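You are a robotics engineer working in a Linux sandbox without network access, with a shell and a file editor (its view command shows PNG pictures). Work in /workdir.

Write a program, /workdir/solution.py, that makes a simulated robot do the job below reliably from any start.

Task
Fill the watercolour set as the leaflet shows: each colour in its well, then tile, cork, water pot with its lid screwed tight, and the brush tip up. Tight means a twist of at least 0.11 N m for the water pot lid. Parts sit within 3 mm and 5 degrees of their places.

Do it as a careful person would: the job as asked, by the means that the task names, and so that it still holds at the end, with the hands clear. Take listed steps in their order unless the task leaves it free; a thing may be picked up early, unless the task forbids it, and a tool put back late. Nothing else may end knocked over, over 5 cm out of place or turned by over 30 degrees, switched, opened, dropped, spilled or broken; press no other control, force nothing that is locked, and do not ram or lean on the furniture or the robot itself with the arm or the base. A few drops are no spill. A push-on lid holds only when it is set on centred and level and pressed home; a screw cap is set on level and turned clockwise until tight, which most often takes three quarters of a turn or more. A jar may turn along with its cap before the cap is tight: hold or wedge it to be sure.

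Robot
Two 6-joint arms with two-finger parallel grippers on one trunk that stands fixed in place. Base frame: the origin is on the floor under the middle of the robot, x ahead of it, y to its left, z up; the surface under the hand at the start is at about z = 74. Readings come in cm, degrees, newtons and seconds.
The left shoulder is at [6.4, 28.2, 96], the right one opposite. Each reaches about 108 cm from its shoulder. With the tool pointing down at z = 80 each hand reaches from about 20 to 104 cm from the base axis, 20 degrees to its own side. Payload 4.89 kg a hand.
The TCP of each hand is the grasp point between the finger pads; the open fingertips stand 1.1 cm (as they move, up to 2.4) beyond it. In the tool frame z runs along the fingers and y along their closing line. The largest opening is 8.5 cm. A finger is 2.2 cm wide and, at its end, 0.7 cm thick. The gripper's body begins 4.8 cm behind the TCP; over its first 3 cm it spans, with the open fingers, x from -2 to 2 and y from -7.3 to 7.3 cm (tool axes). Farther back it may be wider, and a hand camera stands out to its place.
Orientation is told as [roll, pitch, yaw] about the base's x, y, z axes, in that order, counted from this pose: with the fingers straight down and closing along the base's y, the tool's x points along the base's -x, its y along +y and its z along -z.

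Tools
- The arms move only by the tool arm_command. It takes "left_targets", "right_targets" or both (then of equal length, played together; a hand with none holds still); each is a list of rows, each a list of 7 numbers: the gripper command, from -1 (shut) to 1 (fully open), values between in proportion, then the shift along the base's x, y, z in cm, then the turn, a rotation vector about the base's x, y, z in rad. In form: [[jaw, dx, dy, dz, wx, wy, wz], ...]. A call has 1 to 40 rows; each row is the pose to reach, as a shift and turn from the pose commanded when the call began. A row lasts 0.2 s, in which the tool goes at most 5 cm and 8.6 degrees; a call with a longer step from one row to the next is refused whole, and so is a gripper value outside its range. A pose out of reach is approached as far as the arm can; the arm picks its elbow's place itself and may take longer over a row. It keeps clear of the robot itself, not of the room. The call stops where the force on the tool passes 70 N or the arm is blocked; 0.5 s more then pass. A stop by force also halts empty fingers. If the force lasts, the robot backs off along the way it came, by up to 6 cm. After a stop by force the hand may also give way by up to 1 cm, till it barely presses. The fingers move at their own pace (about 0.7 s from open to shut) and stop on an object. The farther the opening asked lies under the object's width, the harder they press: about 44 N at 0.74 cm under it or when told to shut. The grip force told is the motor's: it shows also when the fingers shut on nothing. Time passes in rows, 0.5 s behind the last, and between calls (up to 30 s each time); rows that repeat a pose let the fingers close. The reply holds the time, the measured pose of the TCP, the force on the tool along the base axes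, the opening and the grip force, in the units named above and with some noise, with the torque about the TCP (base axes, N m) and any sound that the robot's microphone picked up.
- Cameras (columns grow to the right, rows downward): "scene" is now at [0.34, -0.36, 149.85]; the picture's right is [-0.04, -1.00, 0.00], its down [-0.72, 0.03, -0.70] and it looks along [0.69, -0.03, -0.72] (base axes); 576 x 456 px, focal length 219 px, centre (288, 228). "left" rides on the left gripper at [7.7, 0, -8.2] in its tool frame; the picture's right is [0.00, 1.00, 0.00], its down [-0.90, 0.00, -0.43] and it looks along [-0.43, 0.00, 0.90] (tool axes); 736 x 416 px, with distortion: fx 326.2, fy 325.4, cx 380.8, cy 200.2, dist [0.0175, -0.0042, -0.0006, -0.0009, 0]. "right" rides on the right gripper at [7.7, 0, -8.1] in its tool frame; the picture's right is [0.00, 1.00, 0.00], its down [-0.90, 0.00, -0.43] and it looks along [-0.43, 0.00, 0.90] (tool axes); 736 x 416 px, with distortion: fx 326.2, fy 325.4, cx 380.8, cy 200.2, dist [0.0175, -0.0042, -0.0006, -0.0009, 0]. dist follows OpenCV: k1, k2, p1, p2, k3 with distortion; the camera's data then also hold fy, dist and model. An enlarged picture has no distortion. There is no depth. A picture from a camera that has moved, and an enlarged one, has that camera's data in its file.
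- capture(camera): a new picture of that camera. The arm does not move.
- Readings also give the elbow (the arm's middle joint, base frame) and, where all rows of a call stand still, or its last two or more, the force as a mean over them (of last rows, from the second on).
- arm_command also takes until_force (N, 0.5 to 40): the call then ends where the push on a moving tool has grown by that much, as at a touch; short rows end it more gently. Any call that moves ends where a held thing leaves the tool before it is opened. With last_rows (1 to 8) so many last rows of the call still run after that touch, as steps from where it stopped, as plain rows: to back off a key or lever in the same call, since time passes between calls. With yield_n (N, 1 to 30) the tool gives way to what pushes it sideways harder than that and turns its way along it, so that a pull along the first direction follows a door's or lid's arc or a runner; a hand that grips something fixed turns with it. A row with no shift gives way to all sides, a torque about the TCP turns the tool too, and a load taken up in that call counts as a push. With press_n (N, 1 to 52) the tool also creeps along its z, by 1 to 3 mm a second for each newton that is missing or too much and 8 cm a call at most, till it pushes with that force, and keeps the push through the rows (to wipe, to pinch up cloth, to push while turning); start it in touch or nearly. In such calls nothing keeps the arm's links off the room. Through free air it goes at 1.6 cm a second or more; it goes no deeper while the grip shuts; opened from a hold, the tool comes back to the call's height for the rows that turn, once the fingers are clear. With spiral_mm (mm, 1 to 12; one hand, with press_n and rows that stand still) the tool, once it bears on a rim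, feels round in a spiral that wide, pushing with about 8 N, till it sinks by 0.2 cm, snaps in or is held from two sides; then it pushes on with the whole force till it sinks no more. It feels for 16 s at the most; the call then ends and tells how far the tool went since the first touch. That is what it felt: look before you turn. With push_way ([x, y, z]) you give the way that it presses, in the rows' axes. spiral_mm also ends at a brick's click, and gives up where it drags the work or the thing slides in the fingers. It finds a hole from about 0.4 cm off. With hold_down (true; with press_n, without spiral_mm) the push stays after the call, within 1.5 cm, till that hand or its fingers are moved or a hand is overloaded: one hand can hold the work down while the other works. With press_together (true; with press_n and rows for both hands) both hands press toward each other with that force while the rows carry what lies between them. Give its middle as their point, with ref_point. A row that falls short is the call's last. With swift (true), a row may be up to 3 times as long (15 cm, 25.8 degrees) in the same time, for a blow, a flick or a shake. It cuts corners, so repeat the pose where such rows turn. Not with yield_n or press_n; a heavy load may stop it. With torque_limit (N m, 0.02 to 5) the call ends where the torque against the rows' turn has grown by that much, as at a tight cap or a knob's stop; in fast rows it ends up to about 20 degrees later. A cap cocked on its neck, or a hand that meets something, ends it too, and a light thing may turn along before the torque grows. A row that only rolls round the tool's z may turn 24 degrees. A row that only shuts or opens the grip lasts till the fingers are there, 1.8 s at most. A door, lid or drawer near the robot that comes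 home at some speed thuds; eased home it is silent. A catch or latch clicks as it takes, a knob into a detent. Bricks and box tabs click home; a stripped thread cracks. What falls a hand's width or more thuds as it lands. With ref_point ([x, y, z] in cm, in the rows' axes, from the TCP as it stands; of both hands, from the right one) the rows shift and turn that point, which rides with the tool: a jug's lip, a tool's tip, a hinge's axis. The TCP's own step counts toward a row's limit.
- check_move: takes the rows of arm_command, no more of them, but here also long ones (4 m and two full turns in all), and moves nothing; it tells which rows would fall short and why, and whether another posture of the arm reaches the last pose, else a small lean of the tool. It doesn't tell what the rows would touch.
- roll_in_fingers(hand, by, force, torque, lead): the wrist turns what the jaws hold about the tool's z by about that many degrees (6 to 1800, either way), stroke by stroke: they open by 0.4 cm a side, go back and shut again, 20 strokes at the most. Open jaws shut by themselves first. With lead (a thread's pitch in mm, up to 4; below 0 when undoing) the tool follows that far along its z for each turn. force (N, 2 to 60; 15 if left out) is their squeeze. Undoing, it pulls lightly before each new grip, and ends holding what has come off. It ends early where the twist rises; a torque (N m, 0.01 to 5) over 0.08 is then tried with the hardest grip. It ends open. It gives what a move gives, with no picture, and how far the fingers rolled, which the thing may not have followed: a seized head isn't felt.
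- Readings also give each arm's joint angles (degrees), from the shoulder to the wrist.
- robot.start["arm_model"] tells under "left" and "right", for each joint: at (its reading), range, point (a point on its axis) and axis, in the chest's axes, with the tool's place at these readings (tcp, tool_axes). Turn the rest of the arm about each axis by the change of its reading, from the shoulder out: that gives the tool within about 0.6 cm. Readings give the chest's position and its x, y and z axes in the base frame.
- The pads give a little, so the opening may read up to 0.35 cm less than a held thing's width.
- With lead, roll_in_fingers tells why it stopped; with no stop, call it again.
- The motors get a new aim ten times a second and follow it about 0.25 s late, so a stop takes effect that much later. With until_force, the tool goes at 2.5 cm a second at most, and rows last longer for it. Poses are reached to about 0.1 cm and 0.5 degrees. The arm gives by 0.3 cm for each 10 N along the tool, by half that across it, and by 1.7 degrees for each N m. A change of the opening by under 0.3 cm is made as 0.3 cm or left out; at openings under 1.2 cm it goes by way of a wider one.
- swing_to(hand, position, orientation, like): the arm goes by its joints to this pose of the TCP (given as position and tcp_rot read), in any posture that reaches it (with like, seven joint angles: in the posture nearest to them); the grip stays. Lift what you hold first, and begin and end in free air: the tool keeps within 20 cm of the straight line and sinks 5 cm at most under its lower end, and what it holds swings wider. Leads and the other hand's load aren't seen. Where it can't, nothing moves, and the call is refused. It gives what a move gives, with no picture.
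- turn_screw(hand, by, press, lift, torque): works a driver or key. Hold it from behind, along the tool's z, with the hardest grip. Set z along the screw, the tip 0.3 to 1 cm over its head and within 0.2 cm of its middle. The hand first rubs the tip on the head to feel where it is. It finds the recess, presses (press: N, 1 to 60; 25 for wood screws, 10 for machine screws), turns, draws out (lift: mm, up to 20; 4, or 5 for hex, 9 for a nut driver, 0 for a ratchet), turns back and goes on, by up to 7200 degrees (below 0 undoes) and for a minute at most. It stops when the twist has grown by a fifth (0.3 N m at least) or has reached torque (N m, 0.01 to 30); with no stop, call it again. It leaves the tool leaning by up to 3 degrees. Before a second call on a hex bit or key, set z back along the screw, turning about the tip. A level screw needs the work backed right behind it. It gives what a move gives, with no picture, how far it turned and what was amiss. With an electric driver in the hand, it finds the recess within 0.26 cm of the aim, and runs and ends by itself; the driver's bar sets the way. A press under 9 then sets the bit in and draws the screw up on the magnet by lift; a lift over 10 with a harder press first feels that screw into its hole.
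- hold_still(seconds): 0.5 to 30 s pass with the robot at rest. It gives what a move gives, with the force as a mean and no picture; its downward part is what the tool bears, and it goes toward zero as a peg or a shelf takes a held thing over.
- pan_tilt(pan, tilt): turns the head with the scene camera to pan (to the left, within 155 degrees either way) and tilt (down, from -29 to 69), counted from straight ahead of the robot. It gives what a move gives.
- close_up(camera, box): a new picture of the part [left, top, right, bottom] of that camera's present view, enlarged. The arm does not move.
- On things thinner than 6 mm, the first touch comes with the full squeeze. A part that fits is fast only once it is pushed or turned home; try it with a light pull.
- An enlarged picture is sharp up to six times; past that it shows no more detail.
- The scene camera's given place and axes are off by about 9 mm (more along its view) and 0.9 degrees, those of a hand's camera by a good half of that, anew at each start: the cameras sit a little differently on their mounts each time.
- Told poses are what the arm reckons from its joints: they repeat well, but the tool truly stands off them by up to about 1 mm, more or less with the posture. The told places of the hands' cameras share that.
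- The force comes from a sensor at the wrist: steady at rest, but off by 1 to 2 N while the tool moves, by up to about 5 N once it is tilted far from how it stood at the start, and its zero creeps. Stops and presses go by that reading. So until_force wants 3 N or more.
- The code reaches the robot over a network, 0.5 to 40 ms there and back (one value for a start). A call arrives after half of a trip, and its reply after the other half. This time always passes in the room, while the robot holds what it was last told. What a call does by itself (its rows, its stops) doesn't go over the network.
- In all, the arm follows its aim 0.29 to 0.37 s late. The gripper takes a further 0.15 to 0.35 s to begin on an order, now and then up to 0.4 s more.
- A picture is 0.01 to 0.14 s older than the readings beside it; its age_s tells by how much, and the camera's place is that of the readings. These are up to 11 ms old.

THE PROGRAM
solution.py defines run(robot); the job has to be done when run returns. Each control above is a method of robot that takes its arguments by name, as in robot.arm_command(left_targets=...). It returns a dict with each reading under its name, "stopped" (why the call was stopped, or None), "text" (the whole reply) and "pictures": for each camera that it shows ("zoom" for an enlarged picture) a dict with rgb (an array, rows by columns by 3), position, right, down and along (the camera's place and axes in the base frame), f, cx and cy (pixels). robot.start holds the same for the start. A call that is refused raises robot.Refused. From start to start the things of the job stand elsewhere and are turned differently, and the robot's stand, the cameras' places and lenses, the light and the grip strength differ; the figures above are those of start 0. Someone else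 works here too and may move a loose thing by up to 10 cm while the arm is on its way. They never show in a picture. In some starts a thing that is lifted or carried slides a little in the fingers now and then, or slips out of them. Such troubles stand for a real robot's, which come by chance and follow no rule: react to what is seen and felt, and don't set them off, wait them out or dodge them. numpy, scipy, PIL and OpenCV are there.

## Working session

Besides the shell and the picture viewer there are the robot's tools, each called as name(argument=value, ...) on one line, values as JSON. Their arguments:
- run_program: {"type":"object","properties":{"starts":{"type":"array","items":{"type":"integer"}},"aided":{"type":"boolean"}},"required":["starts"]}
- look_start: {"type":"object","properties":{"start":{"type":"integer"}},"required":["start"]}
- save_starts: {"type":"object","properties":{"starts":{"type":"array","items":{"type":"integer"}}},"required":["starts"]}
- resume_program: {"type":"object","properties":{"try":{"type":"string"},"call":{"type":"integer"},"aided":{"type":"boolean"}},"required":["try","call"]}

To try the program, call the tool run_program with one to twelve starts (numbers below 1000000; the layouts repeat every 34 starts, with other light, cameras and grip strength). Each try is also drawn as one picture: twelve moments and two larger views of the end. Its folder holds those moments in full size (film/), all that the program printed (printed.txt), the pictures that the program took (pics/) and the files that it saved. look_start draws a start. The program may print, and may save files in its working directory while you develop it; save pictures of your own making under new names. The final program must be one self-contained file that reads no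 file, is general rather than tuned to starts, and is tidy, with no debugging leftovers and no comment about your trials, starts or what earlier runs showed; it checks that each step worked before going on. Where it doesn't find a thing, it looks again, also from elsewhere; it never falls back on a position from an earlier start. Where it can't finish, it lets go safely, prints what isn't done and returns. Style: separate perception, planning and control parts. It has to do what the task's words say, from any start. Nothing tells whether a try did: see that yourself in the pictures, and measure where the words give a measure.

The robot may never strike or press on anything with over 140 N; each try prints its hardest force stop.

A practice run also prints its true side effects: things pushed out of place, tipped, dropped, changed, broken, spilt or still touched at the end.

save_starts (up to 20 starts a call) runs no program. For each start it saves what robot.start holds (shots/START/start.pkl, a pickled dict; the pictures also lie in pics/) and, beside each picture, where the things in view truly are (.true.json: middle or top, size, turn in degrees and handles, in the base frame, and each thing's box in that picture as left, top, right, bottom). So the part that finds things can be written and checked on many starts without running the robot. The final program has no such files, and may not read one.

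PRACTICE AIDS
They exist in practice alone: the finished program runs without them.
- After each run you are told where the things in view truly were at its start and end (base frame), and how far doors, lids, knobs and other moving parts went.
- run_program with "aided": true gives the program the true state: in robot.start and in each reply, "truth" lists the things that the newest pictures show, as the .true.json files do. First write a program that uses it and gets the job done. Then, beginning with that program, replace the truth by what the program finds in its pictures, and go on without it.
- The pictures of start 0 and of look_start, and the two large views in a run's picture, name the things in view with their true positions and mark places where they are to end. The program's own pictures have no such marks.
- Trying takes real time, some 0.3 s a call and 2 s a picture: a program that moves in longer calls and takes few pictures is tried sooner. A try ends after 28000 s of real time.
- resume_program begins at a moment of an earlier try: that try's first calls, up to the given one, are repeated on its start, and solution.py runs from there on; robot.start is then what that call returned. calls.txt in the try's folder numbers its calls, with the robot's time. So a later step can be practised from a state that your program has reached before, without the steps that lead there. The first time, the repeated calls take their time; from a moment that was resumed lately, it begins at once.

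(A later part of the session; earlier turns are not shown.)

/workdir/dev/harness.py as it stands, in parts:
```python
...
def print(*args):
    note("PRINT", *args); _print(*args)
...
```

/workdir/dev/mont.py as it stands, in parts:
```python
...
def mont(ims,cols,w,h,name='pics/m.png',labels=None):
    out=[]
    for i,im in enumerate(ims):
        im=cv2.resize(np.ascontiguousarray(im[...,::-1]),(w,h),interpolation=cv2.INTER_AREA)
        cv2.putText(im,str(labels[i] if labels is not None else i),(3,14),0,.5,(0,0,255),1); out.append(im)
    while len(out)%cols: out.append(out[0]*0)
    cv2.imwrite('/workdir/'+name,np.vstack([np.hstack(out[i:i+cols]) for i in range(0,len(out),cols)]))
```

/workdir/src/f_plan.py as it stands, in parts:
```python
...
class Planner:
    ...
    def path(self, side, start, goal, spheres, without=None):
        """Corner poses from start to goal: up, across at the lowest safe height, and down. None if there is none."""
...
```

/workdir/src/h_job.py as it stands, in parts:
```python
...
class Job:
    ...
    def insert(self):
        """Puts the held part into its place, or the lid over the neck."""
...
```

View /workdir/pics/m.png

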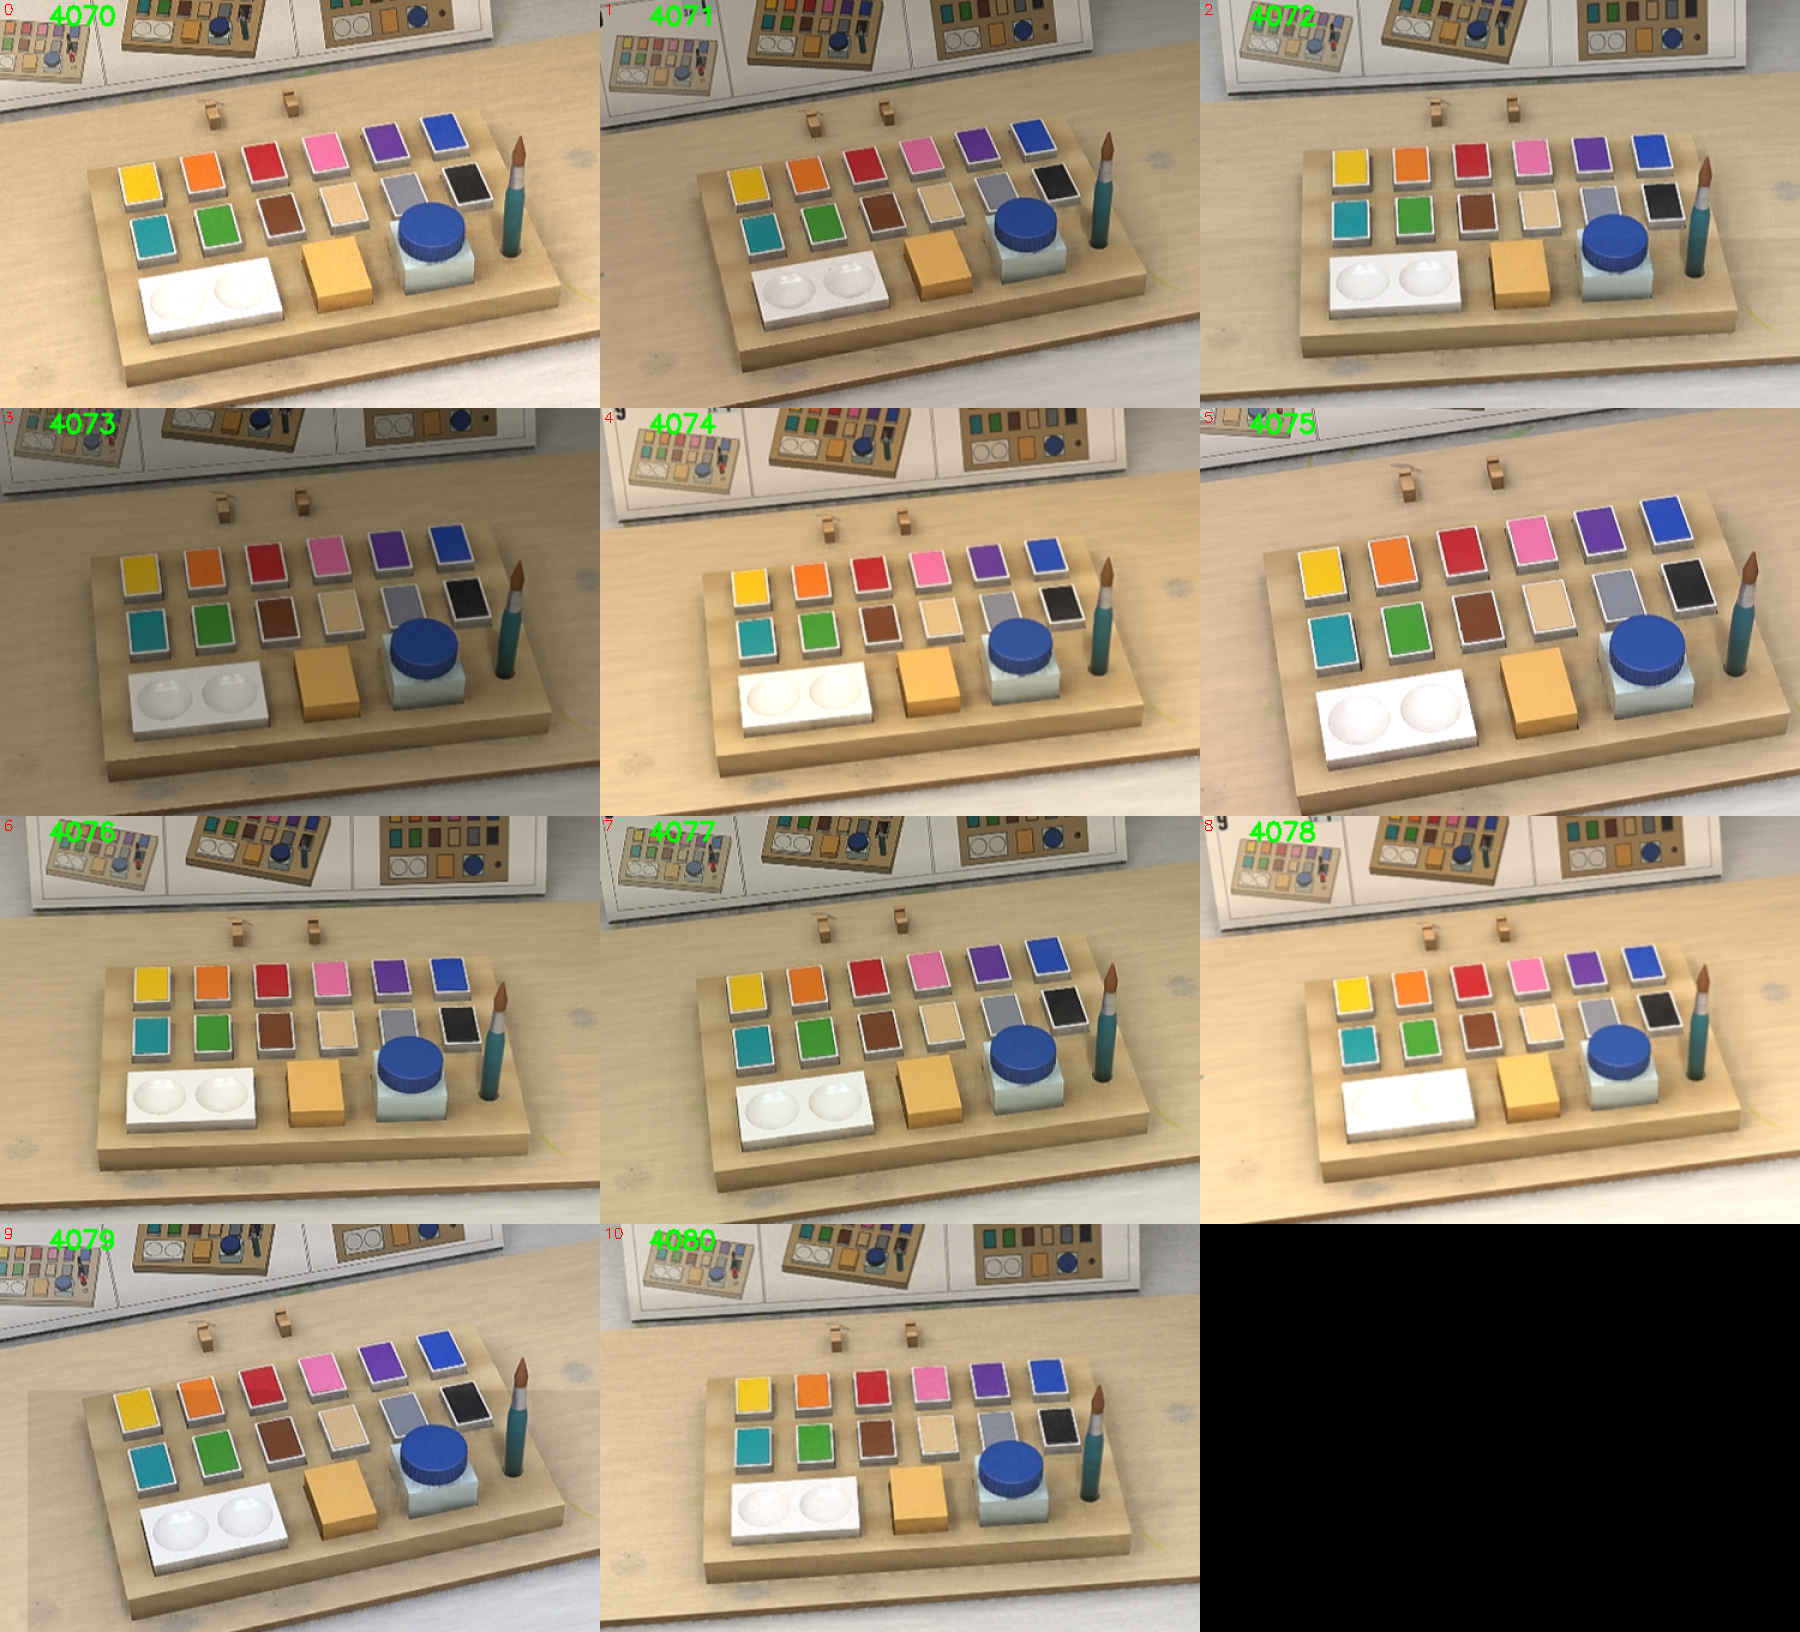

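View /workdir/runs/057_start4072/film.png

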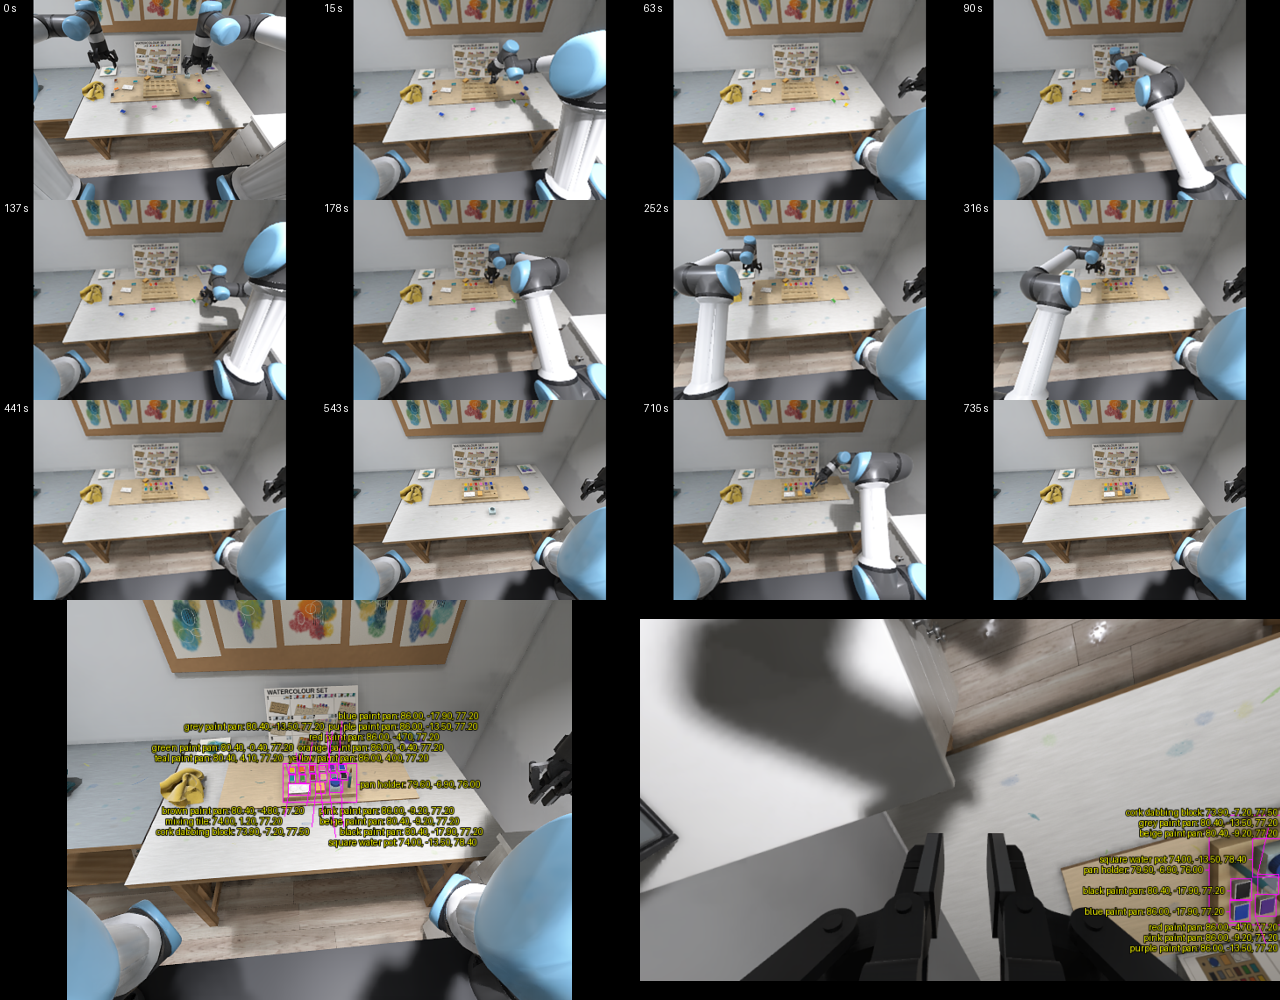

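```bash
cd /workdir && awk '$2>480 && $2<560' runs/057_start4072/calls.txt | tr '\n' ';'; echo; ls runs/057_start4072/pics | grep png | sort -n | sed -n '100,175p' | tr '\n' ' '; echo; tail -62 runs/057_start4080/calls.txt | head -45 | tr '\n' ';'; echo; tail -62 runs/057_start4072/calls.txt | head -45 | tr '\n' ';'; cat dev/mont.py
```

```text
246 480.4 s arm_command;247 480.4 s close_up;248 483.6 s arm_command;249 486.2 s arm_command;250 487.8 s arm_command;251 491.1 s arm_command;252 491.1 s capture;253 493.7 s arm_command;254 493.7 s capture;255 498.3 s arm_command;256 500.0 s arm_command;257 501.7 s arm_command;258 501.8 s capture;259 506.6 s arm_command;260 510.8 s arm_command;261 510.8 s close_up;262 513.5 s arm_command;263 513.5 s close_up;264 515.7 s arm_command;265 515.8 s close_up;266 518.8 s arm_command;267 521.2 s arm_command;268 522.7 s arm_command;269 527.2 s arm_command;270 527.2 s capture;271 529.5 s arm_command;272 532.8 s arm_command;273 532.8 s capture;274 534.7 s arm_command;275 536.5 s arm_command;276 538.2 s arm_command;277 539.7 s arm_command;278 543.2 s arm_command;279 543.3 s capture;280 543.3 s close_up;281 543.4 s close_up;282 543.4 s close_up;283 543.5 s close_up;284 543.6 s close_up;285 543.6 s close_up;286 548.5 s arm_command;287 548.5 s close_up;288 550.8 s arm_command;289 550.8 s close_up;290 552.8 s arm_command;291 552.8 s close_up;292 556.0 s arm_command;293 558.6 s arm_command;
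320_scene.png 321_zoom.png 322_zoom.png 323_zoom.png 324_zoom.png 325_zoom.png 326_zoom.png 328_zoom.png 330_zoom.png 332_zoom.png 337_right.png 341_right.png 344_zoom.png 346_zoom.png 348_zoom.png 354_right.png 383_zoom.png 385_zoom.png 387_zoom.png 389_zoom.png 396_right.png 398_right.png 402_right.png 404_scene.png 405_zoom.png 406_zoom.png 407_zoom.png 408_zoom.png 409_zoom.png 410_zoom.png 
285 539.5 s arm_command;286 539.5 s capture;287 542.7 s arm_command;288 542.7 s close_up;289 545.1 s arm_command;290 545.1 s close_up;291 547.2 s arm_command;292 547.3 s close_up;293 550.4 s arm_command;294 552.8 s arm_command;295 554.3 s arm_command;296 559.5 s arm_command;297 559.5 s capture;298 563.2 s arm_command;299 566.9 s arm_command;300 571.9 s arm_command;301 573.6 s arm_command;302 575.1 s arm_command;303 577.0 s arm_command;304 578.7 s arm_command;305 589.6 s arm_command;306 598.1 s arm_command;307 602.8 s arm_command;308 605.0 s arm_command;309 606.5 s arm_command;310 611.2 s arm_command;311 615.5 s arm_command;312 617.2 s arm_command;313 626.1 s arm_command;314 634.6 s arm_command;315 636.9 s arm_command;316 638.0 s arm_command;317 639.1 s arm_command;318 640.2 s arm_command;319 642.3 s arm_command;320 644.0 s arm_command;321 648.1 s arm_command;322 648.1 s close_up;323 653.1 s arm_command;324 653.1 s close_up;325 655.7 s arm_command;326 655.7 s close_up;327 658.7 s arm_command;328 658.7 s close_up;329 661.9 s arm_command;
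303 578.5 s arm_command;304 578.5 s close_up;305 580.5 s arm_command;306 580.5 s close_up;307 583.5 s arm_command;308 586.1 s arm_command;309 587.6 s arm_command;310 593.0 s arm_command;311 595.5 s arm_command;312 595.6 s capture;313 599.3 s arm_command;314 603.1 s arm_command;315 607.7 s arm_command;316 609.5 s arm_command;317 611.0 s arm_command;318 612.9 s arm_command;319 614.8 s arm_command;320 623.3 s arm_command;321 631.9 s arm_command;322 636.6 s arm_command;323 638.3 s arm_command;324 639.8 s arm_command;325 644.6 s arm_command;326 648.9 s arm_command;327 650.8 s arm_command;328 661.3 s arm_command;329 669.9 s arm_command;330 671.7 s arm_command;331 672.9 s arm_command;332 674.0 s arm_command;333 675.1 s arm_command;334 676.2 s arm_command;335 678.4 s arm_command;336 680.1 s arm_command;337 684.3 s arm_command;338 684.3 s close_up;339 690.9 s arm_command;340 690.9 s close_up;341 693.5 s arm_command;342 693.5 s close_up;343 697.8 s arm_command;344 697.9 s close_up;345 700.9 s arm_command;346 702.8 s arm_command;347 704.3 s arm_command;import cv2, numpy as np
def mont(ims,cols,w,h,name='pics/m.png',labels=None):
    out=[]
    for i,im in enumerate(ims):
        im=cv2.resize(np.ascontiguousarray(im[...,::-1]),(w,h),interpolation=cv2.INTER_AREA)
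        cv2.putText(im,str(labels[i] if labels is not None else i),(3,14),0,.5,(0,0,255),1); out.append(im)
    while len(out)%cols: out.append(out[0]*0)
    cv2.imwrite('/workdir/'+name,np.vstack([np.hstack(out[i:i+cols]) for i in range(0,len(out),cols)]))
```

```bash
cd /workdir && ls runs/057_start4072/pics | grep png | sort -n | sed -n '78,104p' | tr '\n' ' '; python3 - <<'E'
import sys,glob,cv2
sys.path.insert(0,'dev')
from mont import mont
d='runs/057_start4072/pics/'
fs=sorted(glob.glob(d+'*.png'),key=lambda f:int(f.split('/')[-1].split('_')[0]))
i=[k for k,f in enumerate(fs) if f.endswith('320_scene.png')][0]
sel=fs[i-5:i]+[d+'337_right.png']
mont([cv2.imread(f)[...,::-1] for f in sel],2,800,452,labels=[f.split('/')[-1] for f in sel])
E
```

```text
245_right.png 247_zoom.png 249_zoom.png 252_zoom.png 257_right.png 261_right.png 265_zoom.png 267_zoom.png 269_zoom.png 275_left.png 280_left.png 282_zoom.png 284_zoom.png 286_zoom.png 291_left.png 294_left.png 298_left.png 301_zoom.png 303_zoom.png 305_zoom.png 311_right.png 314_right.png 320_scene.png 321_zoom.png 322_zoom.png 323_zoom.png 324_zoom.png 
```

View /workdir/pics/m.png

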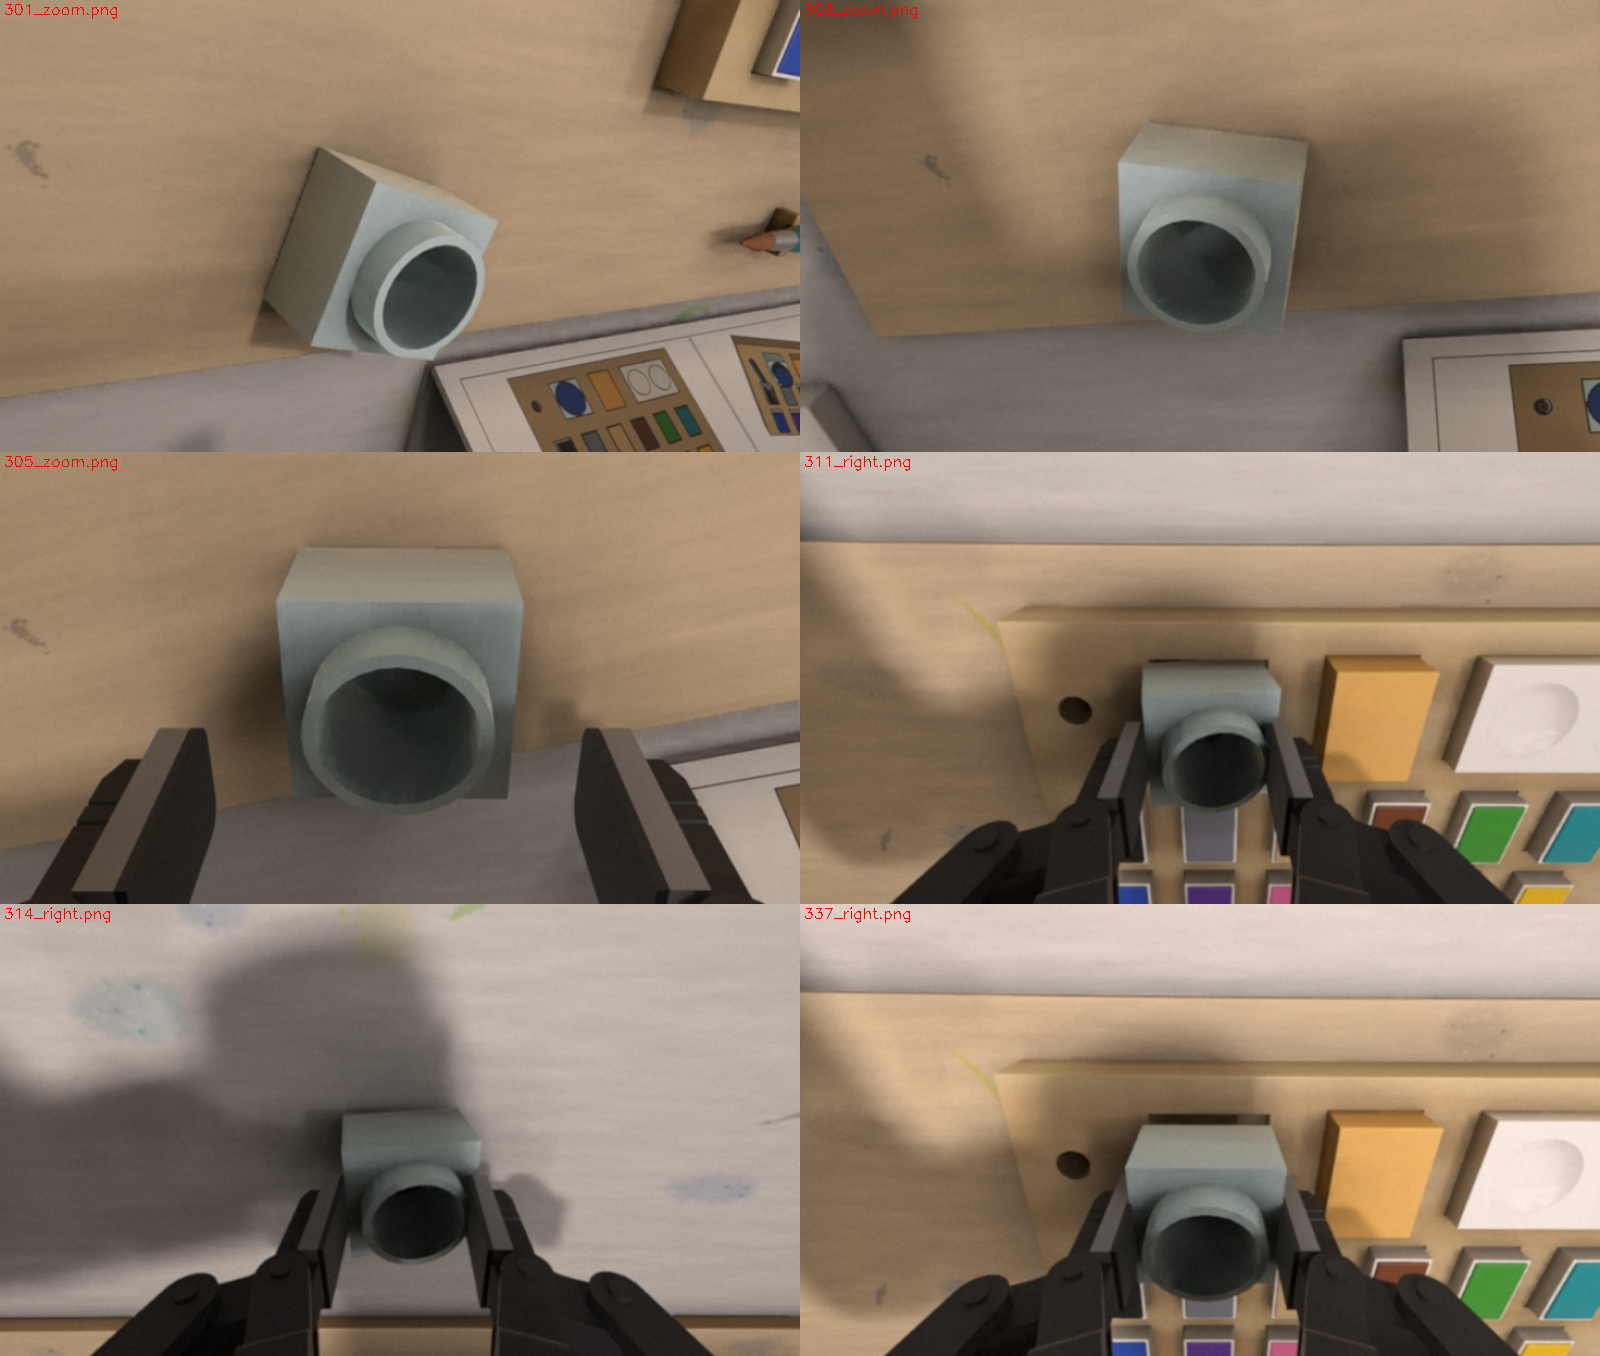

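```bash
cd /workdir && cat > solution.py <<'E'
def run(robot):
    r = robot.start
    show = lambda tag, r: print(tag, "moment", r["right_moment"], "force", r["right_contact_force"], "z", r["right_position"][2], "yaw", r["right_tcp_rot"][2])
    show("as left by the program", r)
    jaw = 2 * (r["right_grip_width"] - 0.8) / 8.5 - 1
    for _ in range(4):
        r = robot.arm_command(right_targets=[[jaw, 0, 0, 0, 0, 0, -0.0175]] * 2, press_n=10.0)
        show("one degree more", r)
    r = robot.arm_command(right_targets=[[0.4, 0, 0, 0, 0, 0, 0]] * 4)
    show("fingers open", r)
E
```

```text
(no output)
```

resume_program(try="057_start4080", call=318)

```text
start 4080: the program ran to its end; ended at 647 s after 5 calls; force stops 0; side effects: none; picture: runs/058_start4080/film.png
truly, at the start (base frame, cm): pan holder middle [79.6, -7.0, 76.0], turned -90.0 degrees; yellow paint pan middle [62.3, -22.0, 74.8], turned -135.0 degrees; orange paint pan middle [70.2, 35.3, 74.8], turned 50.0 degrees; red paint pan middle [66.8, -48.8, 74.8], turned 32.0 degrees; pink paint pan middle [56.4, 3.0, 74.8], turned -101.0 degrees; purple paint pan middle [67.7, -41.3, 75.7], turned 174.0 degrees; blue paint pan middle [66.1, 18.1, 75.3], turned 124.0 degrees; teal paint pan middle [81.9, 13.5, 75.7], turned -82.0 degrees; green paint pan middle [74.8, -39.8, 75.7], turned -178.0 degrees; brown paint pan middle [80.9, 35.4, 74.8], turned -126.0 degrees; beige paint pan middle [87.3, -47.7, 75.5], turned -53.0 degrees; grey paint pan middle [92.7, -18.5, 75.7], turned 75.0 degrees; black paint pan middle [78.7, 27.1, 75.7], turned 4.0 degrees; mixing tile middle [91.8, 26.0, 75.7], turned -112.0 degrees; cork dabbing block middle [91.7, 14.6, 76.0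], turned 14.0 degrees; square water pot middle [82.8, -33.2, 76.9], turned -160.0 degrees
truly, at the end (base frame, cm): pan holder middle [79.5, -6.9, 76.0], turned -90.0 degrees; yellow paint pan middle [86.0, 4.0, 77.2], turned -90.0 degrees; orange paint pan middle [86.0, -0.4, 77.2], turned 90.0 degrees; red paint pan middle [85.9, -4.8, 77.2], turned 90.0 degrees; pink paint pan middle [85.9, -9.2, 77.2], turned -91.0 degrees; purple paint pan middle [85.9, -13.6, 77.2], turned -90.0 degrees; blue paint pan middle [85.9, -17.9, 77.2], turned 89.0 degrees; teal paint pan middle [80.4, 4.1, 77.2], turned -91.0 degrees; green paint pan middle [80.3, -0.3, 77.2], turned -90.0 degrees; brown paint pan middle [80.3, -4.8, 77.2], turned -91.0 degrees; beige paint pan middle [80.4, -9.1, 77.2], turned -90.0 degrees; grey paint pan middle [80.3, -13.5, 77.2], turned 90.0 degrees; black paint pan middle [80.3, -17.9, 77.2], turned 90.0 degrees; mixing tile middle [74.0, 1.3, 77.2], turned 90.0 degrees; cork dabbing block middle [73.9, -7.2, 77.5], turned 90.0 degrees; square water pot middle [73.9, -13.5, 78.4], turned -92.0 degrees
as left by the program moment [0.07, -0.01, 0.17] force [-2.8, -1.7, 8.1] z 82.13 yaw -85.6
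one degree more moment [0.03, -0.01, 0.19] force [-3.3, -1.6, 9.8] z 82.13 yaw -86.4
one degree more moment [0.02, 0.04, 0.21] force [-3.0, -1.4, 9.8] z 82.12 yaw -87.5
one degree more moment [0.06, 0.01, 0.2] force [-3.3, -1.8, 9.6] z 82.12 yaw -88.6
one degree more moment [0.04, 0.01, 0.21] force [-3.3, -1.6, 9.6] z 82.12 yaw -89.3
fingers open moment [0.07, -0.09, 0.0] force [-0.6, -0.4, -0.9] z 82.13 yaw -89.3
```

resume_program(try="057_start4072", call=334)

```text
start 4072: the program ran to its end; ended at 683 s after 5 calls; force stops 0; side effects: none; picture: runs/059_start4072/film.png
truly, at the start (base frame, cm): pan holder middle [79.6, -7.0, 76.0], turned -90.0 degrees; yellow paint pan middle [61.4, -41.6, 74.8], turned 48.0 degrees; orange paint pan middle [81.3, 30.0, 75.7], turned 29.0 degrees; red paint pan middle [87.1, -42.0, 75.7], turned -123.0 degrees; pink paint pan middle [60.5, -0.8, 74.8], turned -173.0 degrees; purple paint pan middle [72.5, -41.9, 75.7], turned 121.0 degrees; blue paint pan middle [57.8, 21.9, 74.8], turned -28.0 degrees; teal paint pan middle [89.9, 14.8, 75.7], turned 2.0 degrees; green paint pan middle [66.0, -32.9, 75.3], turned 119.0 degrees; brown paint pan middle [92.8, 32.5, 75.7], turned 94.0 degrees; beige paint pan middle [97.1, -42.7, 75.7], turned 16.0 degrees; grey paint pan middle [93.7, -20.3, 75.7], turned -103.0 degrees; black paint pan middle [74.4, 32.1, 75.7], turned -81.0 degrees; mixing tile middle [82.6, 20.7, 75.7], turned 78.0 degrees; cork dabbing block middle [94.0, 4.2, 76.0], turned 48.0 degrees; square water pot middle [94.6, -33.0, 76.9], turned 166.0 degrees
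truly, at the end (base frame, cm): pan holder middle [79.6, -6.9, 76.0], turned -90.0 degrees; yellow paint pan middle [86.0, 4.0, 77.2], turned 90.0 degrees; orange paint pan middle [86.0, -0.4, 77.2], turned 90.0 degrees; red paint pan middle [86.0, -4.7, 77.2], turned -90.0 degrees; pink paint pan middle [86.0, -9.1, 77.2], turned 90.0 degrees; purple paint pan middle [86.0, -13.5, 77.2], turned 90.0 degrees; blue paint pan middle [86.0, -17.9, 77.2], turned -90.0 degrees; teal paint pan middle [80.4, 4.1, 77.2], turned 90.0 degrees; green paint pan middle [80.4, -0.4, 77.2], turned 90.0 degrees; brown paint pan middle [80.4, -4.8, 77.2], turned 90.0 degrees; beige paint pan middle [80.4, -9.2, 77.2], turned 90.0 degrees; grey paint pan middle [80.4, -13.5, 77.2], turned -90.0 degrees; black paint pan middle [80.4, -17.9, 77.2], turned -90.0 degrees; mixing tile middle [74.0, 1.2, 77.2], turned -90.0 degrees; cork dabbing block middle [74.0, -7.2, 77.5], turned 90.0 degrees; square water pot middle [74.0, -13.5, 78.4], turned 179.0 degrees
as left by the program moment [-0.07, 0.2, 0.2] force [-1.4, -0.9, 10.8] z 82.11 yaw -85.6
one degree more moment [-0.17, 0.12, 0.19] force [-2.2, -0.2, 11.2] z 82.11 yaw -86.7
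one degree more moment [-0.12, 0.07, 0.19] force [-2.3, -0.5, 10.9] z 82.11 yaw -87.5
one degree more moment [-0.11, 0.08, 0.18] force [-2.3, -0.6, 11.4] z 82.11 yaw -88.7
one degree more moment [-0.08, 0.05, 0.18] force [-1.9, -0.6, 9.4] z 82.11 yaw -89.4
fingers open moment [-0.06, -0.02, -0.02] force [-0.2, 0.4, 0.4] z 82.12 yaw -89.3
```

```bash
cd /workdir && cp dev/solution_055.txt solution.py && md5sum solution.py runs/055_start4047/solution.py runs/057_start4080/solution.py && python3 -c "import ast;ast.parse(open('solution.py').read());print('ok')" && tail -9 solution.py && grep -h "left the tool\|slipped out" runs/05[567]_*/printed.txt | wc -l && grep -l "left the tool\|slipped out" runs/05[567]_*/printed.txt | wc -l && grep -l "isn't where it was" runs/05[567]_*/printed.txt | wc -l && grep -l "The set is filled" runs/05[567]_*/printed.txt | wc -l
```

```text
00b0c62c8dd341b116909d4d69a7595c  solution.py
00b0c62c8dd341b116909d4d69a7595c  runs/055_start4047/solution.py
00b0c62c8dd341b116909d4d69a7595c  runs/057_start4080/solution.py
ok

def run(robot):
    job = Job(robot)
    try:
        job.fill()
    except Setback as setback:
        print(f"Giving up: {setback}")
        job.retire()
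    print("Not done: " + ", ".join(job.undone()) if job.undone() else "The set is filled.")
13
10
11
34
```

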